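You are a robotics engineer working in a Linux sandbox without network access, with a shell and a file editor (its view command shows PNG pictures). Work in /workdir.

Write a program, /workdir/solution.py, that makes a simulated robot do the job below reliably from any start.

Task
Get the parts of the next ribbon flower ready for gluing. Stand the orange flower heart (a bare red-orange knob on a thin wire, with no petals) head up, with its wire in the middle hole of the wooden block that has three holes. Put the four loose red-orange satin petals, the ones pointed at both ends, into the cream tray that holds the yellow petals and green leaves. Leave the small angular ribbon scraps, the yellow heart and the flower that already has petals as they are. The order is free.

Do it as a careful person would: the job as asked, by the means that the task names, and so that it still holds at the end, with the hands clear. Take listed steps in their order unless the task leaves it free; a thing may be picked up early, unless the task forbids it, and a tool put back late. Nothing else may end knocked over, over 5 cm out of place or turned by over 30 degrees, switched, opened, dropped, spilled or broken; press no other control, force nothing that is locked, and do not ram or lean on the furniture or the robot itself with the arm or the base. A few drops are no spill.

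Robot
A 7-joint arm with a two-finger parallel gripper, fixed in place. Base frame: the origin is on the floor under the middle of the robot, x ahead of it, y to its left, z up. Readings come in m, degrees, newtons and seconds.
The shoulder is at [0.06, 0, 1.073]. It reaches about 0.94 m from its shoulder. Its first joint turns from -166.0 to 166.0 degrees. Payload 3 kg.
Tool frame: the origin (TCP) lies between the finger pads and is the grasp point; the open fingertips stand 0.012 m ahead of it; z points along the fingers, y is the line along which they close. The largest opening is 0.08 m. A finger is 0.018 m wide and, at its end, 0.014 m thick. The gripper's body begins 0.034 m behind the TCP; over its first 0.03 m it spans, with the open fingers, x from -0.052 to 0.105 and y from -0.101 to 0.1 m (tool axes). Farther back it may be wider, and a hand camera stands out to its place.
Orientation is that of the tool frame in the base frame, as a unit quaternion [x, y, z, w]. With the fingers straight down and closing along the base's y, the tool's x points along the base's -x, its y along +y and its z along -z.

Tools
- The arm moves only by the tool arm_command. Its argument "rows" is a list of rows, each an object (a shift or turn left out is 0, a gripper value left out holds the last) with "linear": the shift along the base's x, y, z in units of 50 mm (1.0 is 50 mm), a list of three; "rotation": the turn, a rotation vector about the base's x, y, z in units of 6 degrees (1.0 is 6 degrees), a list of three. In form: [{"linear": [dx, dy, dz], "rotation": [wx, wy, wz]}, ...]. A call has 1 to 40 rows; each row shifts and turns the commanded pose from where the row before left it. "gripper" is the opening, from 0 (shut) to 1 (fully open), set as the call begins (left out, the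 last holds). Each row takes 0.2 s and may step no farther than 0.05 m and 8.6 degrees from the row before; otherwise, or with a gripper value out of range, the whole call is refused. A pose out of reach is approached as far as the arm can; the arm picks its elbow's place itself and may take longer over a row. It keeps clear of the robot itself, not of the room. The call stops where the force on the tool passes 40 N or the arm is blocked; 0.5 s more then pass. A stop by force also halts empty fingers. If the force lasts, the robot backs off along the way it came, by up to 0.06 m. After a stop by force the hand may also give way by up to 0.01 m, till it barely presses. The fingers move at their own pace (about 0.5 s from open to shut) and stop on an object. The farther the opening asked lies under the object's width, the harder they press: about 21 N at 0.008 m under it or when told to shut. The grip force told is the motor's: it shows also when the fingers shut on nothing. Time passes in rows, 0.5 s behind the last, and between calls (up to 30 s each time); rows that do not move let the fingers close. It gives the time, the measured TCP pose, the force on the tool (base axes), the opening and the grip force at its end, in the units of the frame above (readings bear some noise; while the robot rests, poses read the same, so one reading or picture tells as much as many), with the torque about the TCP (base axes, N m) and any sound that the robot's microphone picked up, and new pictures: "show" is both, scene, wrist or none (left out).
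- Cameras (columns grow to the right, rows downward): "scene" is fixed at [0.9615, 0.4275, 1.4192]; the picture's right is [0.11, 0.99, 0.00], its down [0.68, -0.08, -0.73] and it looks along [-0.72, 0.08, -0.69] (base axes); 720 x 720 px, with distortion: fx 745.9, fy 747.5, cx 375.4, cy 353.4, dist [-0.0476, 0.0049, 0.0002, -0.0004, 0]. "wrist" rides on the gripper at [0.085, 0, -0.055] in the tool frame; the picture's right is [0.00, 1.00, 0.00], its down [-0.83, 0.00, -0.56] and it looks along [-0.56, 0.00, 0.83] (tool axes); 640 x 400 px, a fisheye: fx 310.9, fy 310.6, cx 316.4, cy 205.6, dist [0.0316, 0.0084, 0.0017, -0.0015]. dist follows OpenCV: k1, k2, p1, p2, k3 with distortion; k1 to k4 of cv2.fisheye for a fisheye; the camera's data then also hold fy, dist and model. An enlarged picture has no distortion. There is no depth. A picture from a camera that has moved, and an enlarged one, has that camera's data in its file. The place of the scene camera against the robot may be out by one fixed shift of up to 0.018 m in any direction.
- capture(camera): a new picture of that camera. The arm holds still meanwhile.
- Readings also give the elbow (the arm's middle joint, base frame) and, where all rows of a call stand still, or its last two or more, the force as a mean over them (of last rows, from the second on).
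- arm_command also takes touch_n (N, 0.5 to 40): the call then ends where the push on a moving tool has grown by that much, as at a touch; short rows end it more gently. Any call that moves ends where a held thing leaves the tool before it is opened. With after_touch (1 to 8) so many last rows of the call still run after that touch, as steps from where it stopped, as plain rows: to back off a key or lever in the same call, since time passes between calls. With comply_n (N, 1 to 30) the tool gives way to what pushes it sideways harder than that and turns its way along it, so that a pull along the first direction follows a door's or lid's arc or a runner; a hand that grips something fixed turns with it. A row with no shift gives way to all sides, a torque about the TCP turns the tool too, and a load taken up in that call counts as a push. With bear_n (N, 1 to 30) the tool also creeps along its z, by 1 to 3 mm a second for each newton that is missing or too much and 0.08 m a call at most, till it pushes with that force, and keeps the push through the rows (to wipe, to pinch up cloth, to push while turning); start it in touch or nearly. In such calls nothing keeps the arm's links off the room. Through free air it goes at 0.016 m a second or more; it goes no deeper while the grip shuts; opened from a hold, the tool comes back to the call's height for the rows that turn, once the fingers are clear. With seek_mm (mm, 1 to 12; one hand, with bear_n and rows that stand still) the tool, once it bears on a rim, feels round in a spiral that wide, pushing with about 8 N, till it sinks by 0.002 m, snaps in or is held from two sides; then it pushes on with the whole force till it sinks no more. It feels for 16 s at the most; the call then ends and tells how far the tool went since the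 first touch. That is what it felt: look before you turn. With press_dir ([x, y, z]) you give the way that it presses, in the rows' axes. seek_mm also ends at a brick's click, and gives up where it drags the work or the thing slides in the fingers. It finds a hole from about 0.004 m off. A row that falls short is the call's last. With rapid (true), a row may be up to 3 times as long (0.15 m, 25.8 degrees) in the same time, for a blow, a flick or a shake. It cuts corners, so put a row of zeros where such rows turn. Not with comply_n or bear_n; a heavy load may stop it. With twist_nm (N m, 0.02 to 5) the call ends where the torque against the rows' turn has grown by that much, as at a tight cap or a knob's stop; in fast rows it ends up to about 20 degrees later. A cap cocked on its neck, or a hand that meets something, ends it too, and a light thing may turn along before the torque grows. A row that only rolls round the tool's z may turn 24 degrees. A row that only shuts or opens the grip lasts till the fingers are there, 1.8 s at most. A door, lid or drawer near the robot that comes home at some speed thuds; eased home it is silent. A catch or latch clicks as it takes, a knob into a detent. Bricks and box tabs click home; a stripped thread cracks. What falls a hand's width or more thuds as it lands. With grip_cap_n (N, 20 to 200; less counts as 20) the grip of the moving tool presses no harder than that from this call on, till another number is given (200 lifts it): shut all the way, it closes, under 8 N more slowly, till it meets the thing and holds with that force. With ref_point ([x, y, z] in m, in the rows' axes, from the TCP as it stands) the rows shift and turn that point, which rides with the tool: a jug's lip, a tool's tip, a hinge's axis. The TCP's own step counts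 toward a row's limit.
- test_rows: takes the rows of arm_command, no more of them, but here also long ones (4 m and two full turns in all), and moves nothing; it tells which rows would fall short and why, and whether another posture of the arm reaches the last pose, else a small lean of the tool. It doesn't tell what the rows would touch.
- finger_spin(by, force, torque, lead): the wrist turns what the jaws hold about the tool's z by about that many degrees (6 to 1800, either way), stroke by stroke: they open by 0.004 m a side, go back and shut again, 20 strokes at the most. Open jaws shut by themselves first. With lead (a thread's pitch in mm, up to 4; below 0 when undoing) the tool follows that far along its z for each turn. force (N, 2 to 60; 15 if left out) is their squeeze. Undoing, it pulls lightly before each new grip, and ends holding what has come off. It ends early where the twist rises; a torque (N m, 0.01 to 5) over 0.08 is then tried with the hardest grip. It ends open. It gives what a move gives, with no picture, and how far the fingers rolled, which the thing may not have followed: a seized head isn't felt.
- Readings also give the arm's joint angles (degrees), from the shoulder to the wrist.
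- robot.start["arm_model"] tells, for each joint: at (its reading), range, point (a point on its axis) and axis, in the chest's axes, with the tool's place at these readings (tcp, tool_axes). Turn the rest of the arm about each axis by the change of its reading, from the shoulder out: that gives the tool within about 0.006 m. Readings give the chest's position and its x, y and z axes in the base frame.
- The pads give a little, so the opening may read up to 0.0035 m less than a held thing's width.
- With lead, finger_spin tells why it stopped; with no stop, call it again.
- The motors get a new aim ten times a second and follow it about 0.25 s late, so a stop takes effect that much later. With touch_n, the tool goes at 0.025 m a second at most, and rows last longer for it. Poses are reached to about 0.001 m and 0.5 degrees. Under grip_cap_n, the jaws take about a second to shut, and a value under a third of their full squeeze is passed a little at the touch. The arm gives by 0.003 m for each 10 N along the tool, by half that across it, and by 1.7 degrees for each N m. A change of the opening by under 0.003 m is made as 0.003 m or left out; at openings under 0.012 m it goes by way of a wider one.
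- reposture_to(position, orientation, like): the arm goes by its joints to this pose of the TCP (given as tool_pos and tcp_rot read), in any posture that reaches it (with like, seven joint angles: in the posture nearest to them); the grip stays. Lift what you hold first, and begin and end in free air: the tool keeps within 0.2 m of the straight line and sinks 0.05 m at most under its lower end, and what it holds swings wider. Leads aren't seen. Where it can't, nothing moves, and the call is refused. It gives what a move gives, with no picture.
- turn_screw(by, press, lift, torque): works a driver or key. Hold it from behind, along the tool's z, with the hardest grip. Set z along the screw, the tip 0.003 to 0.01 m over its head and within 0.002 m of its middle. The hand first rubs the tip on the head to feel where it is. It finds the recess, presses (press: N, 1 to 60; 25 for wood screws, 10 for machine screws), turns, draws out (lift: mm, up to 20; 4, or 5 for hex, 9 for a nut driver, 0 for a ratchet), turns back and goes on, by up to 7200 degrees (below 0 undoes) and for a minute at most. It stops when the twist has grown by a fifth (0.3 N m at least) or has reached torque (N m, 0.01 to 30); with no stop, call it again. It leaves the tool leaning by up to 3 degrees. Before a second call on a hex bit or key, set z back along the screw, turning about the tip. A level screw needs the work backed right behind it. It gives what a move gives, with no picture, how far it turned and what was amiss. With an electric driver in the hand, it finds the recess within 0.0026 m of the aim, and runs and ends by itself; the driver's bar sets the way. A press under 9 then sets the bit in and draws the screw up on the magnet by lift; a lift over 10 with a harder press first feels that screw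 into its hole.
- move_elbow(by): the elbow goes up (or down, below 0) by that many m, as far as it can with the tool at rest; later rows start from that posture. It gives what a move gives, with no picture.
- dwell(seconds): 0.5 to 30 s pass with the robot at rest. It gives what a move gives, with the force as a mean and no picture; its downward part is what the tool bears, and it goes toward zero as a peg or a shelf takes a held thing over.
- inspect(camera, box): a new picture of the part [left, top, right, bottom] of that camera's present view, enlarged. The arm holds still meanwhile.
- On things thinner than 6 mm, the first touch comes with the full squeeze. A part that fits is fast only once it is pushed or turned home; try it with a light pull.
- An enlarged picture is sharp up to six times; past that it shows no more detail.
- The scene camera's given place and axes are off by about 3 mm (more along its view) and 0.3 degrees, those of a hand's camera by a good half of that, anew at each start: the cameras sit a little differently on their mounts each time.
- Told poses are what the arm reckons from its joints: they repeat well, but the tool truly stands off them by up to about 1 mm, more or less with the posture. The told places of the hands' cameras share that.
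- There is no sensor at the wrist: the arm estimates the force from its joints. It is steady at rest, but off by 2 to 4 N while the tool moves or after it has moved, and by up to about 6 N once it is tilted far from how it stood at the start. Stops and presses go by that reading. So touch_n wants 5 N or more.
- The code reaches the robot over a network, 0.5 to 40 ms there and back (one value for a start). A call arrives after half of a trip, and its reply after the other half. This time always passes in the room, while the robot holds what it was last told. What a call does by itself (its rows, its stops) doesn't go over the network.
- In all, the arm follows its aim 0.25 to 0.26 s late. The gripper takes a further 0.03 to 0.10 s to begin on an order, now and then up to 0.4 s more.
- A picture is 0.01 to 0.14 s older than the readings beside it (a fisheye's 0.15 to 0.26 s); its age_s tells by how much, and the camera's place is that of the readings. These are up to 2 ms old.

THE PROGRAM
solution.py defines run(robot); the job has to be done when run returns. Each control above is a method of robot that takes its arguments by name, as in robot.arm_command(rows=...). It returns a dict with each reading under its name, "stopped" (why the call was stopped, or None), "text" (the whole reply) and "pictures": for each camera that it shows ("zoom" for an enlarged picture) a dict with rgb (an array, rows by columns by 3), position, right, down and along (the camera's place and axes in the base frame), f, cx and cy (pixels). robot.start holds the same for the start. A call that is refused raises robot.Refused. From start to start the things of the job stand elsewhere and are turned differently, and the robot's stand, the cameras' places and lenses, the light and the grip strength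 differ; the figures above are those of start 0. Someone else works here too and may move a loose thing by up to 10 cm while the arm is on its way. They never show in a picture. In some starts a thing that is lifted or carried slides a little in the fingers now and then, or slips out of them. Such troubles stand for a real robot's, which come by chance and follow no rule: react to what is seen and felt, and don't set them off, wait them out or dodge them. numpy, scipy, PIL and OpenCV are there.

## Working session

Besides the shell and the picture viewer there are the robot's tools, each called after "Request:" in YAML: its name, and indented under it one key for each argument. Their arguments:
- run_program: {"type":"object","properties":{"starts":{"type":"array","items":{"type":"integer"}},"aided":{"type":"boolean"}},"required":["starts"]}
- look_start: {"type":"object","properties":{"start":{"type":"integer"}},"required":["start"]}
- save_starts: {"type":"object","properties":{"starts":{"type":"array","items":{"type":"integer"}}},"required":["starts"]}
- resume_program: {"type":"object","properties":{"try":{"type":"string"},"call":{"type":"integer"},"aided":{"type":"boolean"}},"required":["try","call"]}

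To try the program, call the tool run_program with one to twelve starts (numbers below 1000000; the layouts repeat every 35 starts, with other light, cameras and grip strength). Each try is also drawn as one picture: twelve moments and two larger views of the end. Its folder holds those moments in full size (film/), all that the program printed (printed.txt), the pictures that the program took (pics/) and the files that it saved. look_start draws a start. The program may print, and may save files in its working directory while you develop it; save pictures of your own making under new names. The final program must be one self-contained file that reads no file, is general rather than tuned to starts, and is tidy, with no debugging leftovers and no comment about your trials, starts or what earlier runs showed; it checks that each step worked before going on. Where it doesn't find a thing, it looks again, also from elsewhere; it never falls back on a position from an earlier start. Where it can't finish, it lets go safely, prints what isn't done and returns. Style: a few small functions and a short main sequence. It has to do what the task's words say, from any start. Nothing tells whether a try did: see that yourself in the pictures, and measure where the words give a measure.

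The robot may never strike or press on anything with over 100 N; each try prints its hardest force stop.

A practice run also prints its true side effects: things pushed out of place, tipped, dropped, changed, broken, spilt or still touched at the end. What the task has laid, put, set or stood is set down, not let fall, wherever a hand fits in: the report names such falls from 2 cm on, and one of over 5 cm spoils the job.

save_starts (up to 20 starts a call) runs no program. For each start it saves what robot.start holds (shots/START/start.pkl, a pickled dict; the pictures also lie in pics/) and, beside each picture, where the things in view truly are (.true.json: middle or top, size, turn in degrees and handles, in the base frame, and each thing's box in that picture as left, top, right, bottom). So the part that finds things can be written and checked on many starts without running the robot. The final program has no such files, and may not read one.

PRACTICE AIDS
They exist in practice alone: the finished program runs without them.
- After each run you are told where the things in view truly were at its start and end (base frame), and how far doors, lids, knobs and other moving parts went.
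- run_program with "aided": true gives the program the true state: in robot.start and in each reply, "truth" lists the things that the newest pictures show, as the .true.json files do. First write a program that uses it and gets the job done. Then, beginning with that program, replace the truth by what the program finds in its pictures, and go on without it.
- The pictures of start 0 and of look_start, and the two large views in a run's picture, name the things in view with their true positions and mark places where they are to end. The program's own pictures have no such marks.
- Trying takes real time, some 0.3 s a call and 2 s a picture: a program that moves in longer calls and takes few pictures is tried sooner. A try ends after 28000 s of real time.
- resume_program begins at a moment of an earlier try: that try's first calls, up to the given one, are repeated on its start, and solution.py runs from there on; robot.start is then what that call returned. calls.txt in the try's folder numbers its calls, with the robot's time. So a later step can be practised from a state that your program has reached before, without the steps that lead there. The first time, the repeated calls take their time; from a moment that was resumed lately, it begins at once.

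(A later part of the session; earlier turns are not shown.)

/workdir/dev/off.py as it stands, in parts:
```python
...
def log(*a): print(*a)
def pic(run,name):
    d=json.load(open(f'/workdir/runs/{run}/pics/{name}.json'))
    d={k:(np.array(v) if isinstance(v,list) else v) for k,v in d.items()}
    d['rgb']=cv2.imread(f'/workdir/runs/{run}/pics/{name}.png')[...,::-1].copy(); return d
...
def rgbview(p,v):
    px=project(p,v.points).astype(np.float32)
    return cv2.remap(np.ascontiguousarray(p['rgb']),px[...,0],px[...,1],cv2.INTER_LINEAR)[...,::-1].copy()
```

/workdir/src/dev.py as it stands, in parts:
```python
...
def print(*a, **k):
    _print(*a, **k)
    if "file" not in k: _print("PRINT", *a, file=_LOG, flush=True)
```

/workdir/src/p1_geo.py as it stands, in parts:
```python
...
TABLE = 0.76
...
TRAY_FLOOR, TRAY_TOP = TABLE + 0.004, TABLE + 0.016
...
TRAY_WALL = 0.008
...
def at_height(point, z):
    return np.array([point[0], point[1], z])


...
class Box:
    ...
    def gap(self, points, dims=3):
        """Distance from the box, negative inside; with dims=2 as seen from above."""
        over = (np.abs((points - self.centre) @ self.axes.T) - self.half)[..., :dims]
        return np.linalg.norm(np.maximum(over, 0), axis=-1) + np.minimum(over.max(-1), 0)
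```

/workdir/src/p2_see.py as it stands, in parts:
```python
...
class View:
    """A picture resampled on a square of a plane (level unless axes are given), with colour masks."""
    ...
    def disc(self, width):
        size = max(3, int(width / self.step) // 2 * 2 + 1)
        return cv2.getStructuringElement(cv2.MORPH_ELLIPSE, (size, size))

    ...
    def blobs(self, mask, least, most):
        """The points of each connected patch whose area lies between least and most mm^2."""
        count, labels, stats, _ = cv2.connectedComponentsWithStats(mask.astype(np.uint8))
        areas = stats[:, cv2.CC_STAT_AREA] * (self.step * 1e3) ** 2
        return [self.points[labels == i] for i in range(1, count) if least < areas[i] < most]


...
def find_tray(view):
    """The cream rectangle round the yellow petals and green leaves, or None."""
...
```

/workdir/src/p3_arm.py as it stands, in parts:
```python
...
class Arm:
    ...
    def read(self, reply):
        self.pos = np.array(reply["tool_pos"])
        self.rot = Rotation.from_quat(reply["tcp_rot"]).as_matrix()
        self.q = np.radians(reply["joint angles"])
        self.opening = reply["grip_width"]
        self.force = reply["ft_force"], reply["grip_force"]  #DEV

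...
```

```bash
cd /workdir && cat src/p5_petals.py src/p7_main.py src/dev.py dev/x_pinch.py
```

```text
# ---------------------------------------------------------------- the petals

PETAL_MARGIN, PETAL_RELEASE = 0.006, 0.022      # of the opening over a petal's width; the opening to let go


def petals_in_tray(view, tray):
    """How many red petals lie on the tray's floor; touching ones are told by their area."""
    patches = [p for p in view.blobs(view.red, 130, 3000) if tray.gap(p.mean(0), 2) < -TRAY_WALL]
    log("areas", [round(len(p) * view.step ** 2 * 1e6) for p in patches])  #DEV
    return sum(max(1, int(len(p) * view.step ** 2 / 440e-6 + 0.35)) for p in patches)


def find_loose_petals(bench):
    """A close view and the loose petals in it; looks further and further round for them."""
    for attempt in range(3):
        if attempt == 1:
            bench.survey()
        if attempt == 2:
            swept = (bench.loose_petals(view) for view in bench.sweep(TABLE + 0.002, 0.0005))
            bench.leads = [p.centre for p in next(filter(None, swept), [])]
        while bench.leads:
            group = [p for p in bench.leads if np.linalg.norm(p - bench.leads[0]) < 0.1]
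            bench.leads = [p for p in bench.leads if np.linalg.norm(p - bench.leads[0]) >= 0.1]
            middle = bench.arm.drawn_in(np.mean(group, axis=0))
            view = View(bench.arm.look_at(middle, 0.16), middle, 0.17, 0.0004)
            petals = bench.loose_petals(view, any_shape=attempt > 0)
            if petals:
                bench.leads += [p.centre for p in petals]
                return view, petals
    raise Missing("no loose petal is to be seen")


def pinch_place(petal, rot):
    """The TCP and the width for a pinch across a petal."""
    x, y = ((petal.points - petal.centre) @ rot).T[:2]
    y = y[np.abs(x) < FINGER_WIDTH / 2 + 0.002]
    return at_height(petal.centre + rot[:, 1] * (y.min() + y.max()) / 2, TABLE + FINGERTIP), np.ptp(y)


def plan_pinch(bench, view, petals):
    """The petal that is easiest to pinch from straight above and the hand's orientation, or None."""
    room, reds, options = bench.room_in(view), view.room(view.red), []
    for petal, twist in itertools.product(petals, (0, 12, -12, 180, 192, 168)):
        rot = hand_down(turned(petal.axis, twist))
        pos, width = pinch_place(petal, rot)
        marks = pos + finger_marks(width + PETAL_MARGIN) @ rot.T
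        if room(marks).min() > 0.003 and bench.arm.can_work_at(pos, rot):
            cost = (abs(twist % 180 > 0) + 4 * np.mean(view.at(reds, marks, 1) < 0.001)
                    + 700 * max(0, 0.006 - room(marks).min()) + degrees_between(rot, bench.arm.rot) / 400)
            options.append((cost, petal, rot))
    return min(options, key=lambda option: option[0])[1:] if options else None


def plan_press(bench, petal, room):
    """The most upright pose with the shut fingertips on the petal and clear of all else, or None."""
    out, across = unit(level(petal.centre - bench.arm.joints.points[0])), np.cross(UP, petal.axis)
    turns = [hand_down(side) for side in (across, -across)]
    turns += [hand_down(turned(out, a), -lean) for lean in range(4, 29, 4) for a in (0, 25, -25)]
    for rot, along, aside in itertools.product(turns, (0, 0.008, -0.008), (0, 0.004, -0.004)):
        leaning = rot[2, 2] > -0.999
        edge = rot @ (-FINGER_WIDTH / 2 * leaning, 0, FINGERTIP)
        point = petal.centre + along * petal.axis + aside * across - 0.002 * out * leaning
        pos = at_height(point, TABLE + 0.001) - edge
        marks = pos + np.vstack([finger_marks(0), finger_marks(0.004, -0.003)]) @ rot.T
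        if room(marks).min() > 0.002 and bench.arm.can_work_at(pos, rot, TRAY_TOP + 0.006):
            return pos, rot, marks
    return None


def plan_slide(bench, view, petal):
    """A pose that presses on the petal and a shift to where it can be pinched, or None."""
    room = bench.room_in(view)
    press = plan_press(bench, petal, room)
    if press is None:
        return None
    pos, rot, marks = press
    others = view.red & (np.linalg.norm(view.points - petal.centre, axis=-1) > 0.028)
    reds, upright = view.room(others), hand_down(petal.axis)
    place, width = pinch_place(petal, upright)
    fingers = place + finger_marks(width + PETAL_MARGIN) @ upright.T
    swept = np.vstack([marks, petal.points[::60]])
    shifts = grid(*[np.arange(-0.13, 0.131, 0.005)] * 2, [0])
    reach = np.linalg.norm(level(place + shifts - bench.arm.joints.points[0]), axis=1)
    shifts = shifts[(reach < UPRIGHT_REACH) & (room(fingers + shifts[:, None]).min(1) > 0.007)]
    ways = swept + (shifts[:, None] * np.linspace(0.1, 1, 10)[:, None])[:, :, None]
    least = room(ways).min((1, 2))
    cost = (np.linalg.norm(shifts, axis=1) + 3 * np.maximum(0, 0.012 - room(fingers + shifts[:, None]).min(1))
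            + 5 * np.maximum(0, 0.006 - least) + (least < 0.002) + 0.3 * (view.at(reds, ways, 1) < 0.003).mean((1, 2)))
    for i in np.argsort(cost)[:200]:
        if least[i] > 0.002 and bench.arm.can_work_at(pos + shifts[i], rot, TRAY_TOP + 0.006):
            log("slide", petal.centre, "by", shifts[i], "lean %.0f" % np.degrees(np.arccos(-rot[2, 2])), "least %.4f" % least[i], "cost %.3f" % cost[i])  #DEV
            return pos, rot, shifts[i]
    return None


def hover_over_petal(bench, petal, pos, rot):
    """Go to the hover over a pose, and see there that the petal still lies in its place."""
    bench.arm.travel(hover(pos, rot), rot)
    view = View(bench.arm.wrist_picture(), petal.centre, 0.06, 0.0003)
    for now in find_petals(view, any_shape=True):
        if np.linalg.norm(now.centre - petal.centre) < 0.006 and abs(now.axis @ petal.axis) > 0.9:
            return now
    raise Trouble("the petal is no longer where it was")


def slide_petal(bench, view, petals):
    """Drag a petal that is too far away or hemmed in to where it can be pinched."""
    arm = bench.arm
    for petal in sorted(petals, key=lambda p: np.linalg.norm(p.centre - arm.joints.points[0])):
        plan = plan_slide(bench, view, petal)
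        if plan:
            break
    else:
        raise Missing("no petal can be reached where it lies")
    pos, rot, shift = plan
    arm.grip(0)
    hover_over_petal(bench, petal, pos, rot)
    if not arm.lower_to(pos, rot):
        raise Trouble("the fingers did not get down to the petal")
    snap(arm)  #DEV
    arm.straight(arm.aim[0] + shift, step=0.004, touch_n=12)
    snap(arm)  #DEV
    arm.rise()
    arm.grip(PETAL_RELEASE)
    bench.leads = [p + shift * (np.linalg.norm(p - petal.centre) < 0.01) for p in bench.leads]


def holds_petal(arm):
    """Whether some red shows in the gap between the fingertips."""
    between = arm.pos + arm.rot[:, 2] * (FINGERTIP - 0.003)
    view = View(arm.wrist_picture(), between, 0.025, 0.0005, arm.rot[:, :2].T)
    gap = between + grid(np.linspace(-0.02, 0.012, 33), np.linspace(-0.005, 0.005, 21), [0]) @ arm.rot.T
    share = view.at(view.warm > 0.35, gap).mean()
    log("held %.2f" % share)  #DEV
    return share > 0.05


def pick_petal(bench):
    """Pinch a loose petal, after sliding it if need be; gives its outline in the tool frame."""
    arm = bench.arm
    for _ in range(4):
        view, petals = find_loose_petals(bench)
        plan = plan_pinch(bench, view, petals)
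        if plan:
            break
        slide_petal(bench, view, petals)
    else:
        raise Trouble("the petal does not come within reach")
    petal, rot = plan
    pos, width = pinch_place(petal, rot)
    arm.grip(width + PETAL_MARGIN)
    petal = hover_over_petal(bench, petal, pos, rot)
    pos, width = pinch_place(petal, rot)
    if width + PETAL_MARGIN > arm.opening + 0.002:
        arm.grip(width + PETAL_MARGIN + 0.001)
    if not arm.lower_to(pos - UP * 0.0007, rot):
        raise Trouble("a finger did not get down to the table")
    log("down", (arm.pos - pos) * 1e3, "width %.4f" % width, arm.opening)  #DEV
    snap(arm)  #DEV
    hold = HOLD()
    arm.grip(hold)
    log("hold", hold, arm.opening, arm.force)  #DEV
    arm.taken_from = pos + UP * 0.002, rot
    arm.rise()
    snap(arm)  #DEV
    if not holds_petal(arm):
        raise Trouble("the petal was not caught")
    bench.leads = [p for p in bench.leads if np.linalg.norm(p - petal.centre) > 0.015]
    return (petal.points[::40] - pos) @ rot


def plan_spot(bench, view, outline):
    """TCP and orientation that lay the held petal on the freest part of the tray's floor."""
    arm, tray, options = bench.arm, bench.tray, []
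    others, reds = view.room(view.yellow | view.green), view.room(view.red)
    spots = grid(np.arange(-0.06, 0.061, 0.004), np.arange(-0.04, 0.041, 0.004), [0]) @ tray.axes
    spots += at_height(tray.centre, TRAY_FLOOR + FINGERTIP + 0.0055)
    for angle in range(0, 360, 15):
        rot = hand_down(turned(tray.axes[0], angle))
        cover, marks = (spots[:, None] + p @ rot.T for p in (outline, finger_marks(PETAL_RELEASE)))
        fits = (tray.gap(cover, 2).max(1) < -TRAY_WALL - 0.004) & (tray.gap(marks, 2).max(1) < -TRAY_WALL - 0.003)
        if bench.heart:
            fits[fits] = distance_to_heart(marks[fits], bench.heart).min(1) > 0.012
        cost = (np.clip(1 - view.at(others, cover) / 0.004, 0, 1).mean(1)
                + 8 * np.clip(1 - view.at(reds, cover) / 0.007, 0, 1).mean(1)
                + 0.3 * (view.at(reds, marks) == 0).mean(1) + degrees_between(rot, arm.rot) / 1e4)
        options += [(cost[i], spots[i], rot) for i in np.flatnonzero(fits)]
    for cost, pos, rot in sorted(options, key=lambda option: option[0])[:400]:
        if arm.can_work_at(pos, rot):
            log("spot", pos, "cost %.2f" % cost)  #DEV
            return pos, rot
    raise Trouble("no spot in the tray can be reached")


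def tray_unmoved(arm, view):
    """Whether the leaves and yellow petals in sight lie where the earlier view has them."""
    now = View(arm.wrist_picture(), view.points.mean((0, 1)), 0.12, 0.001)
    marks = now.points[now.opened(now.yellow | now.green, 0.004)]
    share = np.mean(view.at(view.room(view.yellow | view.green), marks, 1) < 0.004) if len(marks) else 0
    log("tray unmoved", len(marks), share)  #DEV
    return len(marks) > 100 and share > 0.7


def place_petal(bench, view, outline):
    """Lay the held petal in the tray, of which view is the latest look."""
    arm = bench.arm
    for _ in range(3):
        pos, rot = plan_spot(bench, view, outline)
        arm.travel(hover(pos, rot), rot)
        if tray_unmoved(arm, view):
            break
        view = bench.look_at_tray()
    else:
        raise Trouble("the tray does not stand still")
    holds_petal(arm)  #DEV
    if not arm.lower_to(pos, rot):
        raise Trouble("the fingers did not get down into the tray")
    arm.release(PETAL_RELEASE)
    snap(arm)  #DEV
    arm.rise()


def fill_tray(bench):
    """Move petals until the tray shows all four; gives how many it shows."""
    count, misses = 0, 0
    for rounds_left in range(3 * PETALS + 2, -1, -1):
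        try:
            view = bench.look_at_tray()
            count = petals_in_tray(view, bench.tray)
            log("in tray", count)  #DEV
            if count >= PETALS or not rounds_left or misses > 1:
                break
            place_petal(bench, view, pick_petal(bench))
        except Trouble as trouble:
            misses += isinstance(trouble, Missing)
            recover(bench, trouble)
    return count


# ---------------------------------------------------------------- the job

def recover(bench, trouble):
    """Say what went wrong, put back whatever is held, and raise the open hand."""
    arm = bench.arm
    print("Looking again:", trouble)
    if arm.taken_from:
        pos, rot = arm.taken_from
        try:
            arm.travel(hover(pos, rot), rot)
            arm.lower_to(pos, rot)
        except Trouble:
            arm.straight(at_height(arm.aim[0], TABLE + FINGERTIP), step=0.004, touch_n=7)
    arm.release(PETAL_RELEASE)
    arm.rise()


def find_bench(bench):
    """Find the block and take a first look round; False if that fails."""
    for _ in range(4):
        try:
            bench.locate_block()
            bench.survey()
            return True
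        except Trouble as trouble:
            recover(bench, trouble)
    return False


def run(robot):
    bench = Bench(Arm(robot))
    if not find_bench(bench):
        print("Not done: the block was not found, so nothing was moved.")
        return
    clear_heart_from_petals(bench)
    fill_tray(bench)
    standing = stand_heart(bench)
    count = fill_tray(bench)
    if count < PETALS:
        print(f"Not done: only {count} of the {PETALS} petals lie in the tray.")
    if not standing:
        print("Not done: the heart does not stand in the middle hole.")
    log("RESULT", count, standing)  #DEV


_LOG = open("log.txt", "w")
np.set_printoptions(precision=4, suppress=True, linewidth=200)
def log(*a):
    print(*a, file=_LOG, flush=True)
def snap(arm):
    if SNAP: arm.robot.inspect(camera="wrist", box=[216, 200, 416, 400])
SNAP = True
_print = print
def print(*a, **k):
    _print(*a, **k)
    if "file" not in k: _print("PRINT", *a, file=_LOG, flush=True)
import random
def HOLD(): return random.choice((0,0.004,0.007))
def run(robot):
    bench = Bench(Arm(robot))
    find_bench(bench); clear_heart_from_petals(bench)
    log("RESULT", fill_tray(bench))
```

```bash
cd /workdir && cat src/p6_heart.py
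```

```text
# ---------------------------------------------------------------- the heart

WIRE_OPENING = 0.018
HOVER = 0.009                                   # of the wire's tip over the block while aiming


def sight_heart(pic, guess, half=0.2):
    middle = guess.head + 0.07 * guess.wire
    return find_heart(View(pic, middle, half, 0.0006), guess)


def measure_heart(bench):
    """The lying heart in space, from two wrist views; also gives the second picture."""
    arm = bench.arm
    for attempt in range(4):
        if attempt in (1, 2):
            bench.survey()
        if attempt == 3:
            bench.heart = next(filter(None, map(find_heart, bench.sweep(TABLE + 0.012, 0.0008))), None)
        guess, sights = bench.heart, []
        for offset in (-0.04, 0.04) if guess else ():
            aim = arm.drawn_in(guess.head + 0.055 * guess.wire) + offset * unit(np.cross(UP, guess.wire))
            pic = arm.look_at(aim, 0.19, [turned(level(guess.wire), a) for a in (180, 0, 205, 25, 155, -25)])
            seen = sight_heart(pic, guess)
            if seen is None:
                break
            sights.append((pic["position"], seen))
        if len(sights) < 2:
            continue
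        normals = [unit(np.cross(seen.head - eye, seen.wire)) for eye, seen in sights]
        wire = unit(np.cross(*normals))
        wire *= np.sign(wire @ guess.wire)
        heads = [on_plane(eye, seen.head, other_eye, normal)
                 for (eye, seen), (other_eye, _), normal in zip(sights, sights[::-1], normals[::-1])]
        heart = Heart(np.mean(heads, axis=0), wire)
        log("heart", heart, "gap", (heads[0] - heads[1]) * 1e3, "angle", np.degrees(np.arccos(abs(normals[0] @ normals[1]))))  #DEV
        if np.linalg.norm(heads[0] - heads[1]) < 0.015 and TABLE - 0.004 < wire_points(heart)[:, 2].min() < BLOCK_TOP + 0.02:
            bench.heart = heart
            return heart, pic
    raise Missing("the heart is not to be seen")


def plan_grasp(bench, heart, view):
    """The best grasp of the wire: TCP, orientation, and whether it serves to stand the heart up."""
    things = view.things() & (view.room(view.red) > 0.002)
    things[things] = distance_to_heart(view.points[things], heart) > 0.0065
    things, petals, options = view.room(things), view.room(view.red), []
    for distance, side, lean in itertools.product((0.034, 0.042, 0.052, 0.062, 0.08, 0.095, 0.11, 0.125),
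                                                  (-1, 1), (8, 0, 16, -8, 22)):
        rot = hand_down(side * heart.wire, lean)
        point = heart.head + distance * heart.wire
        pos = point - rot[:, 2] * (FINGERTIP - 0.008)
        marks = pos + finger_marks(WIRE_OPENING) @ rot.T
        pos[2] += max(0, TABLE + 0.0025 - marks[:, 2].min())
        room = min(view.at(things, marks, 1).min(), bench.block.gap(marks).min(),
                   bench.tray.gap(marks).min() if bench.tray else 1)
        serves = side < 0 and distance < 0.07 and rot[:, 2] @ heart.wire > -0.1 and rot[:, 2] @ heart.wire < 0.5
        cost = (3 * (not serves) + 15 * distance + abs(lean) / 20 + 2000 * max(0, 0.004 - room)
                + np.mean(view.at(petals, marks, 1) == 0))
        options.append((cost, pos, rot, serves))
    for cost, pos, rot, serves in sorted(options, key=lambda option: option[0]):
        if bench.arm.can_work_at(pos, rot):
            log("grasp", pos, "cost %.2f" % cost, "serves", serves, "dist", np.linalg.norm(pos - heart.head), "lean", np.degrees(np.arccos(-rot[2, 2])))  #DEV
            return pos, rot, serves
    raise Trouble("the heart is out of reach")


def note_grip(arm, heart):
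    """Keep where the heart sits in the tool frame."""
    arm.held = Heart((heart.head - arm.pos) @ arm.rot, heart.wire @ arm.rot)


def held_heart(arm):
    return Heart(arm.pos + arm.rot @ arm.held.head, arm.rot @ arm.held.wire)


def holds_heart(arm):
    """Whether the fingers are kept apart by something as thin as the wire."""
    log("opening", arm.opening)  #DEV
    return 0.0005 < arm.opening < 0.005


def grasp_heart(bench, heart, pos, rot):
    """Pinch the wire at the planned pose and lift the heart."""
    arm = bench.arm
    above = hover(pos, rot)
    arm.grip(WIRE_OPENING)
    arm.travel(above, rot)
    arm.settle(above, rot)
    pic, point = arm.wrist_picture(), heart.head + heart.wire * ((pos - heart.head) @ heart.wire)
    view = View(pic, point, 0.15, 0.0005, (heart.wire, unit(np.cross(UP, heart.wire))))
    head, wire = trace_wire(view, view.darkness(0.007), *heart)
    shown = view.at(view.darkness(0.007), head + np.linspace(0.02, 0.15, 60)[:, None] * wire, np.nan, 1)
    offset = (on_plane(head, head + wire, point, heart.wire) - point) @ rot[:, 1]
    log("hover", "offset %.4f" % offset, "shown", np.mean(shown[np.isfinite(shown)] > 0.25))  #DEV
    if abs(offset) > 0.005 or np.mean(shown[np.isfinite(shown)] > 0.25) < 0.4:
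        raise Trouble("the heart is no longer where it was")
    if not arm.lower_to(pos + offset * rot[:, 1], rot):
        raise Trouble("a finger touched down beside the wire")
    snap(arm)  #DEV
    arm.grip(0)
    arm.taken_from = arm.pos + UP * 0.001, rot
    note_grip(arm, Heart(heart.head + rot[:, 1] * ((arm.pos - point) @ rot[:, 1]), heart.wire))
    arm.rise(above[2])
    snap(arm)  #DEV
    if not holds_heart(arm):
        raise Trouble("the wire was not caught")


def free_berths(bench):
    """Ways to lay the heart on bare table behind the block, where the good grasp reaches it."""
    arm, block = bench.arm, bench.block
    middle = at_height(block.centre + 0.19 * block.axes[1] + 0.08 * block.axes[0], TABLE + 0.005)
    view = View(arm.look_at(middle, 0.3), middle, 0.35, 0.001)
    ahead = (view.points - view.eye) @ arm.rot
    taken = view.things() | ~view.seen | (ahead[..., 0] < -1.05 * ahead[..., 2])
    for box in filter(None, (block, bench.tray)):
        taken |= box.gap(view.points, 2) < 0.005
    room, berths = view.room(taken), []
    for along, back, angle in grid(np.arange(-0.16, 0.33, 0.02), np.arange(0.06, 0.31, 0.02), range(0, 360, 20)):
        head = at_height(block.centre + along * block.axes[0] + back * block.axes[1], TABLE + HEAD_RADIUS)
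        heart = Heart(head, turned(X, angle))
        points = wire_points(heart)
        margin = (view.at(room, points) - np.r_[[0.03] * 6, [0.012] * 12]).min()
        if margin > -0.005 and ((points - block.centre) @ block.axes[1]).min() > 0:
            berths.append((min(margin, 0.025), heart))
    log("berths", len(berths))  #DEV
    return berths


def lay_heart(bench, berths):
    """Lay the held heart down on the best berth that this grasp and the next can reach."""
    arm, now = bench.arm, held_heart(bench.arm)

    def cost(berth):
        margin, heart = berth
        return -40 * margin + np.linalg.norm(heart.head - now.head) - 0.15 * heart.wire @ now.wire

    for _, heart in sorted(berths, key=cost):
        rot = frame(UP, heart.wire) @ frame(UP, now.wire).T @ arm.rot
        pos = heart.head - rot @ arm.held.head
        lowest = min((pos + finger_marks(WIRE_OPENING) @ rot.T)[:, 2].min(), (pos + wire_points(arm.held) @ rot.T)[:, 2].min())
        pos[2] += max(0.001, TABLE + 0.002 - lowest)
        if arm.can_work_at(pos, rot) and arm.can_work_at(heart.head + 0.04 * heart.wire + 0.005 * UP, hand_down(-heart.wire)):
            break
    else:
        raise Trouble("there is no room to lay the heart down")
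    log("lay", heart)  #DEV
    arm.travel(hover(pos, rot), rot)
    if not holds_heart(arm):
        raise Trouble("the heart slipped out")
    arm.lower_to(pos, rot)
    arm.release(WIRE_OPENING)
    arm.rise()
    bench.heart = heart


def take_heart(bench, to_stand):
    """Grasp the heart; True if it is held so that it can be stood up, else it is laid on bare table."""
    heart, pic = measure_heart(bench)
    view = View(pic, heart.head + 0.07 * heart.wire, 0.14, 0.0006)
    pos, rot, serves = plan_grasp(bench, heart, view)
    berths = None if serves and to_stand else free_berths(bench)
    grasp_heart(bench, heart, pos, rot)
    if berths is not None:
        lay_heart(bench, berths)
    return berths is None


def upright(arm, heading):
    """The orientation that holds the wire plumb with the fingers pointing along heading."""
    return frame(-UP, heading) @ frame(arm.held.wire, UP).T


def over_hole(arm, hole, heading, height):
    """The pose with the wire plumb and its tip at height over the hole."""
    rot = upright(arm, heading)
    return hole + UP * height - rot @ (arm.held.head + WIRE * arm.held.wire), rot


def choose_heading(arm, hole):
    """The way for the fingers to point so that the scene camera sees the wire from the side."""
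    eye = arm.scene["position"] + arm.scene_shift
    out, to_eye = unit(level(hole - arm.joints.points[0])), unit(level(eye - hole))
    sights = np.vstack([np.linspace(p, p + 0.5 * unit(eye - p), 40)
                        for p in (hole, hole + UP * 0.09, hole + UP * (WIRE + 0.03))])
    options = []
    for angle in (*range(-115, -34, 10), *range(35, 116, 10)):
        heading = turned(out, angle)
        postures = [arm.posture(*over_hole(arm, hole, heading, height), working=True)
                    for height in (0.04, -HOLE_DEPTH)]
        if all(q is not None for q in postures):
            middles, radii = arm.joints.balls(postures[0], np.empty((0, 4)))
            free = (np.linalg.norm(sights[:, None] - middles, axis=-1) - radii).min()
            aspect = np.degrees(np.arccos(heading @ to_eye))
            options.append((abs(aspect - 60) / 15 + abs(abs(angle) - 65) / 25 + 300 * max(0, 0.012 - free), angle, aspect, free))
    if not options:
        raise Trouble("the hole cannot be reached")
    log("heading", min(options))  #DEV
    return turned(out, min(options)[1])


def look_at_wire(bench, hole):
    """Measure the held heart, its tip and the middle hole in one enlarged scene picture."""
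    arm = bench.arm
    guess = held_heart(arm)
    middle = (hole + guess.head) / 2
    pic = arm.scene_picture(middle, 0.135)
    view = View(pic, on_plane(middle, middle + arm.rot[:, 1], arm.pos, arm.rot[:, 1]), 0.16, 0.0003,
                (arm.rot[:, 0], arm.rot[:, 2]))
    heart = find_heart(view, guess, 45)
    tip = heart and find_tip(view, heart)
    holes = find_holes(View(pic, hole, 0.19, 0.0004))
    log("wire", heart, "tip", tip, "len", tip is not None and np.linalg.norm(tip - heart.head), "hole", holes is not None and holes[1])  #DEV
    if holes is None:
        holes = bench.scene_holes(hole)
    if tip is None or holes is None:
        return None
    bench.note_block(holes)
    return heart, tip - heart.wire * WIRE_RADIUS, holes[1]


def stands_in_hole(bench):
    """Whether the scene camera shows the head over the middle hole and the wire deep in it."""
    arm, hole = bench.arm, at_height(bench.block.centre, BLOCK_TOP)
    guess = Heart(hole + UP * (WIRE - HOLE_DEPTH), -UP)
    pic = arm.scene_picture(hole + UP * 0.07, 0.12)
    across = unit(np.cross(UP, pic["position"] - hole))
    heart = find_heart(View(pic, hole + UP * 0.07, 0.12, 0.0003, (across, UP)), guess, 12)
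    if heart is None:
        return False
    miss = np.linalg.norm(np.cross(hole - heart.head, heart.wire))
    log("standing", heart, "miss %.4f" % miss, "out %.4f" % np.linalg.norm(hole - heart.head))  #DEV
    return miss < 0.004 and np.linalg.norm(hole - heart.head) < WIRE - HOLE_DEPTH / 2


def insert_heart(bench):
    """Turn the held heart upright and feed its wire into the middle hole."""
    arm, hole = bench.arm, at_height(bench.block.centre, BLOCK_TOP)
    heading = choose_heading(arm, hole)
    arm.travel(*over_hole(arm, hole, heading, 0.035))
    felt = None                                 # the tip's height under the TCP, once it has touched wood
    for _ in range(14):
        if not holds_heart(arm):
            raise Trouble("the heart slipped out")
        seen = look_at_wire(bench, hole)
        if seen is None:
            raise Trouble("the wire or the hole is not to be seen")
        heart, tip, hole = seen
        if felt is not None and abs(arm.pos[2] - felt - tip[2]) < 0.005:
            tip = on_plane(arm.scene["position"] + arm.scene_shift, tip, UP * (arm.pos[2] - felt), UP)
        note_grip(arm, Heart(tip - WIRE * heart.wire, heart.wire))
        miss, plumb = np.linalg.norm(level(tip - hole)), heart.wire[2] < -np.cos(np.radians(1.5))
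        log("aim miss", (tip - hole) * 1e3, "tilt", np.degrees(np.arccos(-heart.wire[2])))  #DEV
        if not plumb or miss > 0.003 or abs(tip[2] - hole[2] - HOVER) > 0.004:
            arm.settle(*over_hole(arm, hole, heading, HOVER if miss < 0.03 else 0.035))
            continue
        arm.settle(arm.pos + level(hole - tip), arm.rot)
        start, height = arm.aim[0], (held_heart(arm).head + WIRE * held_heart(arm).wire - hole)[2]
        above = arm.pos[2]
        arm.straight(start - UP * (height + HOLE_DEPTH + 0.003), step=0.0015, touch_n=6)
        depth = above - arm.pos[2] - height
        log("depth %.4f" % depth)  #DEV
        if depth > HOLE_DEPTH - 0.012 and stands_in_hole(bench):
            return
        felt = arm.pos[2] - BLOCK_TOP if depth < 0.005 else felt
        arm.straight(start, step=0.005)
    raise Trouble("the wire does not go into the hole")


def leave_heart(bench):
    """Open the fingers and back away from the standing heart."""
    arm, hole = bench.arm, at_height(bench.block.centre, BLOCK_TOP)
    arm.release(0.04)
    arm.straight(arm.aim[0] - 0.06 * unit(level(arm.rot[:, 2])), step=0.01)
    arm.obstacles["heart"] = Box(hole + UP * 0.075, X, (0.03, 0.03, 0.085))


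def stand_heart(bench):
    """Stand the heart in the middle hole; gives whether it is seen standing there."""
    for _ in range(7):
        try:
            if take_heart(bench, to_stand=True):
                insert_heart(bench)
                leave_heart(bench)
                if stands_in_hole(bench):
                    return True
                del bench.arm.obstacles["heart"]
        except Trouble as trouble:
            recover(bench, trouble)
    return False


def clear_heart_from_petals(bench):
    """Lay the heart aside if it lies on or by the loose petals."""
    for _ in range(3):
        if bench.heart is None or (len(bench.leads) >= PETALS
                                   and distance_to_heart(np.array(bench.leads), bench.heart).min() > 0.045):
            return
        try:
            take_heart(bench, to_stand=False)
            bench.survey()
            return
        except Trouble as trouble:
            recover(bench, trouble)
```

```bash
cd /workdir && cat dev/off.py dev/tile.py dev/lay.py && ls runs | tail -20
```

```text
import sys,json,pickle,glob
for f in sorted(glob.glob('/workdir/src/p*.py')): exec(open(f).read())
np.set_printoptions(precision=4, suppress=True, linewidth=200)
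def log(*a): print(*a)
def pic(run,name):
    d=json.load(open(f'/workdir/runs/{run}/pics/{name}.json'))
    d={k:(np.array(v) if isinstance(v,list) else v) for k,v in d.items()}
    d['rgb']=cv2.imread(f'/workdir/runs/{run}/pics/{name}.png')[...,::-1].copy(); return d
def fake(s):
    class R: start=pickle.load(open(f'/workdir/shots/{s%35}/start.pkl','rb'))
    return Bench(Arm(R))
def rgbview(p,v):
    px=project(p,v.points).astype(np.float32)
    return cv2.remap(np.ascontiguousarray(p['rgb']),px[...,0],px[...,1],cv2.INTER_LINEAR)[...,::-1].copy()
import sys,cv2,numpy as np
out,cols,size=sys.argv[1],int(sys.argv[2]),int(sys.argv[3])
ims=[]
for f in sys.argv[4:]:
    im=cv2.imread(f); h,w=im.shape[:2]; k=size/max(h,w)
    im=cv2.resize(im,(round(w*k),round(h*k)),interpolation=cv2.INTER_AREA)
    c=np.zeros((size,size,3),np.uint8); c[:im.shape[0],:im.shape[1]]=im
    cv2.putText(c,f.split('/')[-1][:-4],(5,18),0,0.6,(0,255,0),2); ims.append(c)
while len(ims)%cols: ims.append(ims[0]*0)
cv2.imwrite(out,np.vstack([np.hstack(ims[i:i+cols]) for i in range(0,len(ims),cols)]))
import sys,pickle,json,glob; sys.path.insert(0,'/tmp'); from sol import *
ims=[]
for s in map(int,sys.argv[1:]):
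    st=pickle.load(open(f'/workdir/shots/{s}/start.pkl','rb')); pic=st['pictures']['scene']
    v=View(pic,np.array([0.3,0.5,0.77]),0.7,0.00125); tray=find_tray(v)
    c=at_height(tray.centre+0.07*unit(level(tray.centre)),0.762)
    v=View(pic,c,0.2,0.001); px=project(pic,v.points).astype(np.float32)
    im=cv2.remap(np.ascontiguousarray(pic['rgb']),px[...,0],px[...,1],cv2.INTER_CUBIC)[...,::-1].copy()
    r=np.linalg.norm(level(v.points-(0.06,0,0)),axis=-1)
    im[np.abs(r-0.81)<0.0006]=(255,0,0)
    im=im[::-1].copy(); cv2.putText(im,str(s),(5,22),0,0.8,(0,255,0),2); ims.append(im)
while len(ims)%4: ims.append(ims[0]*0)
cv2.imwrite('/tmp/a.png',np.vstack([np.hstack(ims[i:i+4]) for i in range(0,len(ims),4)]))
003_start8
004_start0
005_start0
006_start0
007_start0
008_start0
011_start0
012_start0
013_start7
014_start0
014_start13
014_start7
015_start1
015_start10
015_start19
015_start3
015_start4
```

```bash
cd /workdir && grep -v travel runs/015_start4/log.txt | cut -c1-200 | head -120; ls runs/015_start4/pics | head -100 | tr '\n' ' '
```

```text
wrist shift [ 1.1184 -1.1398]
hole [0.2183 0.4031 0.81  ] scene shift [  1.4133  -7.6594 -11.7513]
survey tray [0.5803 0.3422 0.768 ] heart Heart(head=array([0.3506, 0.3924, 0.77  ]), wire=array([ 0.9457, -0.325 ,  0.    ])) leads [[0.468, 0.556, 0.762], [0.512, 0.548, 0.762], [0.513, 0.583, 0.762]
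tray (array([0.5762, 0.3421, 0.768 ]), array([ 0.8572, -0.515 ,  0.    ]))
areas []
in tray 0
down [-0.0194  0.1555 -1.2   ] width 0.0182 0.0248
hold 0.007 0.0072 ([0.1, 0.9, 0.8], 0.0)
held 0.48
spot [0.5639 0.3682 0.7835] cost 0.00
tray unmoved 3155 1.0
held 0.39
tray (array([0.5763, 0.3422, 0.768 ]), array([ 0.8572, -0.515 ,  0.    ]))
areas [206]
in tray 1
down [-0.1445  0.0273 -0.5   ] width 0.0133 0.0192
hold 0.007 0.0072 ([-0.6, 0.5, -0.7], 0.1)
held 0.34
spot [0.5502 0.3299 0.7835] cost 0.00
tray unmoved 2888 1.0
held 0.43
tray (array([0.5773, 0.3422, 0.768 ]), array([ 0.8572, -0.515 ,  0.    ]))
areas [200, 202]
in tray 2
down [-0.2879 -0.0834 -0.4   ] width 0.0187 0.0248
hold 0 0.0016 ([-0.6, -0.5, 1.3], 21.2)
held 0.13
spot [0.6027 0.3223 0.7835] cost 0.00
tray unmoved 3578 1.0
held 0.11
tray (array([0.5762, 0.3429, 0.768 ]), array([ 0.8572, -0.515 ,  0.    ]))
areas [212, 200, 203]
in tray 3
down [-0.1404  0.9774 -0.9   ] width 0.0150 0.0216
hold 0.004 0.004 ([-0.1, 0.9, 0.4], 2.7)
held 0.29
spot [0.6125 0.3491 0.7835] cost 0.01
tray unmoved 3201 1.0
held 0.27
tray (array([0.576 , 0.3421, 0.768 ]), array([ 0.8572, -0.515 ,  0.    ]))
areas [214, 200, 202]
in tray 3
survey tray [0.5808 0.3403 0.768 ] heart Heart(head=array([0.3506, 0.3923, 0.77  ]), wire=array([ 0.9458, -0.3248,  0.    ])) leads []
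PRINT Looking again: no loose petal is to be seen
tray (array([0.5776, 0.3428, 0.768 ]), array([ 0.8572, -0.515 ,  0.    ]))
areas [215, 198, 203]
in tray 3
survey tray [0.5815 0.3409 0.768 ] heart Heart(head=array([0.3506, 0.3924, 0.77  ]), wire=array([ 0.9458, -0.3247,  0.    ])) leads []
PRINT Looking again: no loose petal is to be seen
tray (array([0.5765, 0.3429, 0.768 ]), array([ 0.866, -0.5  ,  0.   ]))
areas [214, 199, 202]
in tray 3
RESULT 3
000_scene.json 000_scene.png 000_wrist.json 000_wrist.png 001_scene.json 001_scene.png 002_zoom.json 002_zoom.png 005_wrist.json 005_wrist.png 009_wrist.json 009_wrist.png 012_zoom.json 012_zoom.png 013_scene.json 013_scene.png 014_zoom.json 014_zoom.png 015_zoom.json 015_zoom.png 016_zoom.json 016_zoom.png 017_zoom.json 017_zoom.png 018_zoom.json 018_zoom.png 020_wrist.json 020_wrist.png 023_wrist.json 023_wrist.png 027_wrist.json 027_wrist.png 030_zoom.json 030_zoom.png 034_zoom.json 034_zoom.png 035_wrist.json 035_wrist.png 038_wrist.json 038_wrist.png 039_wrist.json 039_wrist.png 046_zoom.json 046_zoom.png 050_wrist.json 050_wrist.png 052_wrist.json 052_wrist.png 056_wrist.json 056_wrist.png 059_zoom.json 059_zoom.png 063_zoom.json 063_zoom.png 064_wrist.json 064_wrist.png 067_wrist.json 067_wrist.png 068_wrist.json 068_wrist.png 074_zoom.json 074_zoom.png 078_wrist.json 078_wrist.png 080_wrist.json 080_wrist.png 084_wrist.json 084_wrist.png 090_zoom.json 090_zoom.png 093_zoom.json 093_zoom.png 094_wrist.json 094_wrist.png 097_wrist.json 097_wrist.png 098_wrist.json 098_wrist.png 103_zoom.json 103_zoom.png 107_wrist.json 107_wrist.png 110_wrist.json 110_wrist.png 113_wrist.json 113_wrist.png 119_zoom.json 119_zoom.png 123_zoom.json 123_zoom.png 124_wrist.json 124_wrist.png 126_wrist.json 126_wrist.png 127_wrist.json 127_wrist.png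 134_zoom.json 134_zoom.png 138_wrist.json 138_wrist.png 
```

```bash
cd /workdir && cat > dev/t_tray.py <<'EOF'
exec(open('/workdir/dev/off.py').read())
import os
ims=[]
for run in ['015_start4','015_start19','015_start1','015_start3','015_start10','014_start0']:
    # last wrist picture that shows the tray centred
    names=sorted(os.path.basename(f)[:-4] for f in glob.glob(f'/workdir/runs/{run}/pics/*_wrist.png'))
    txt=[l for l in open(f'/workdir/runs/{run}/log.txt') if l.startswith('tray (')][-1]
    c=np.array(eval(txt[5:].replace('array','list'))[0])
    p=pic(run,names[-1])
    tray=find_tray(View(p,at_height(c,TABLE+0.013),0.22,0.0008))
    if tray is None: print(run,'none'); continue
    v=View(p,at_height(tray.centre,TRAY_FLOOR+0.002),0.1,0.0005)
    im=rgbview(p,v); ims.append(im)
    for thr in (0.7,0.55,0.45):
        m=v.seen&(v.warm>thr)&~v.yellow
        m=cv2.morphologyEx(m.astype(np.uint8),cv2.MORPH_CLOSE,v.disc(0.002))>0
        print(run,thr,[round(len(b)*.25) for b in v.blobs(m,10,3000) if tray.gap(b.mean(0),2)<-TRAY_WALL])
cv2.imwrite('/tmp/a.png',np.vstack([np.hstack(ims[:3]),np.hstack((ims[3:]+[ims[0]*0])[:3])]))
EOF
python3 dev/t_tray.py
```

```text
015_start4 0.7 [215, 198, 124, 202]
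015_start4 0.55 [235, 220, 144, 223]
015_start4 0.45 [252, 232, 162, 239]
015_start19 0.7 [180, 220, 278]
015_start19 0.55 [200, 240, 297]
015_start19 0.45 [214, 256, 312]
015_start1 0.7 [278, 232, 171, 186]
015_start1 0.55 [295, 250, 185, 208]
015_start1 0.45 [308, 266, 199, 224]
015_start3 0.7 [204, 182, 162, 252]
015_start3 0.55 [225, 198, 183, 270]
015_start3 0.45 [240, 212, 196, 285]
015_start10 0.7 [187, 185, 272, 200]
015_start10 0.55 [202, 200, 290, 222]
015_start10 0.45 [220, 213, 302, 234]
014_start0 0.7 [371, 368, 202, 292]
014_start0 0.55 [392, 390, 225, 315]
014_start0 0.45 [410, 408, 241, 333]
```

View /tmp/a.png

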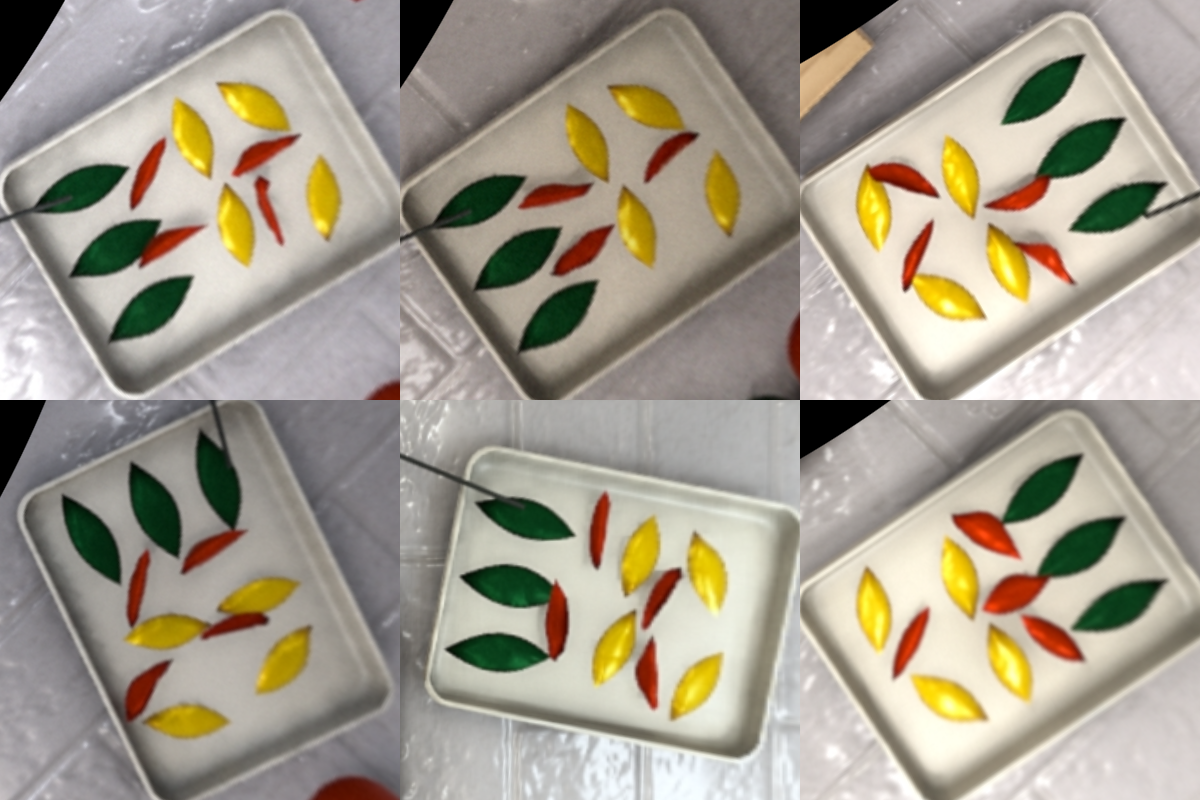

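```bash
cd /workdir && grep -v travel runs/015_start19/log.txt | cut -c1-160 | head -70; ls runs/015_start19; ls runs/015_start19/pics | grep png | tail -30 | tr '\n' ' '
```

```text
wrist shift [0.8261 0.6372]
hole [0.2545 0.3678 0.81  ] scene shift [ 3.2775  3.0975 -6.4346]
survey tray [0.5961 0.3528 0.768 ] heart Heart(head=array([0.3722, 0.4207, 0.77  ]), wire=array([ 0.9188, -0.3947,  0.    ])) leads [[0.502, 0.523, 0.762], [0.5
tray (array([0.5952, 0.3526, 0.768 ]), array([ 0.8192, -0.5736,  0.    ]))
areas []
in tray 0
down [-0.1519  0.4202 -0.6   ] width 0.0136 0.0202
hold 0.004 0.0042 ([1.2, 0.8, 0.8], 0.1)
held 0.30
spot [0.5674 0.3477 0.7835] cost 0.00
tray unmoved 4151 0.9751867019995182
held 0.35
tray (array([0.5947, 0.352 , 0.768 ]), array([ 0.8192, -0.5736,  0.    ]))
areas []
in tray 0
down [ 0.2006  0.183  -0.3   ] width 0.0184 0.0251
hold 0.004 0.003 ([0.5, 0.5, 1.0], 0.2)
held 0.23
spot [0.5843 0.3789 0.7835] cost 0.00
tray unmoved 3846 0.9823192927717108
held 0.17
tray (array([0.5951, 0.3529, 0.768 ]), array([ 0.829 , -0.5592,  0.    ]))
areas [276]
in tray 1
down [ 0.0013  0.545  -0.3   ] width 0.0189 0.025
hold 0.007 0.0074 ([0.0, 1.0, 2.0], 0.1)
held 0.53
spot [0.5696 0.3509 0.7835] cost 0.00
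tray unmoved 3664 0.9942685589519651
held 0.49
tray (array([0.5955, 0.353 , 0.768 ]), array([ 0.8192, -0.5736,  0.    ]))
areas [221, 278]
in tray 2
down [-0.288  -0.0112 -1.    ] width 0.0153 0.0194
hold 0 0.0017 ([0.3, 1.2, 0.1], 20.5)
held 0.17
spot [0.6218 0.3346 0.7835] cost 0.00
tray unmoved 4451 1.0
held 0.15
tray (array([0.5955, 0.353 , 0.768 ]), array([ 0.8192, -0.5736,  0.    ]))
areas [176, 221, 274]
in tray 3
survey tray [0.5967 0.354  0.768 ] heart Heart(head=array([0.3722, 0.4207, 0.77  ]), wire=array([ 0.9189, -0.3945,  0.    ])) leads []
PRINT Looking again: no loose petal is to be seen
tray (array([0.5958, 0.3533, 0.768 ]), array([ 0.8192, -0.5736,  0.    ]))
areas [179, 221, 277]
in tray 3
survey tray [0.5961 0.3528 0.768 ] heart Heart(head=array([0.3722, 0.4207, 0.77  ]), wire=array([ 0.919 , -0.3943,  0.    ])) leads []
PRINT Looking again: no loose petal is to be seen
tray (array([0.5955, 0.3529, 0.768 ]), array([ 0.8192, -0.5736,  0.    ]))
areas [181, 221, 276]
in tray 3
RESULT 3
calls.txt
film
film.png
log.txt
pics
printed.txt
solution.py
141_zoom.png 142_zoom.png 143_zoom.png 144_zoom.png 146_wrist.png 148_wrist.png 151_wrist.png 153_wrist.png 155_wrist.png 158_wrist.png 160_wrist.png 162_wrist.png 165_wrist.png 168_wrist.png 170_scene.png 171_zoom.png 172_zoom.png 173_zoom.png 174_zoom.png 175_zoom.png 177_wrist.png 179_wrist.png 182_wrist.png 184_wrist.png 186_wrist.png 189_wrist.png 191_wrist.png 193_wrist.png 195_wrist.png 199_wrist.png 
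```

```bash
cd /workdir && ls runs/015_start19/pics | grep png | head -32 | tr '\n' ' '; cat runs/015_start19/printed.txt | tail -30 | cut -c1-600; cd runs/015_start19/pics; python3 /workdir/dev/tile.py /tmp/a.png 4 400 $(ls *.png | sed -n '17,28p')
```

```text
000_scene.png 000_wrist.png 001_scene.png 002_zoom.png 005_wrist.png 009_wrist.png 012_zoom.png 013_scene.png 014_zoom.png 015_zoom.png 016_zoom.png 017_zoom.png 018_zoom.png 020_wrist.png 023_wrist.png 027_wrist.png 031_zoom.png 035_zoom.png 036_wrist.png 038_wrist.png 039_wrist.png 047_zoom.png 051_wrist.png 053_wrist.png 057_wrist.png 061_zoom.png 065_zoom.png 066_wrist.png 069_wrist.png 070_wrist.png 077_zoom.png 081_wrist.png Looking again: no loose petal is to be seen
Looking again: no loose petal is to be seen
```

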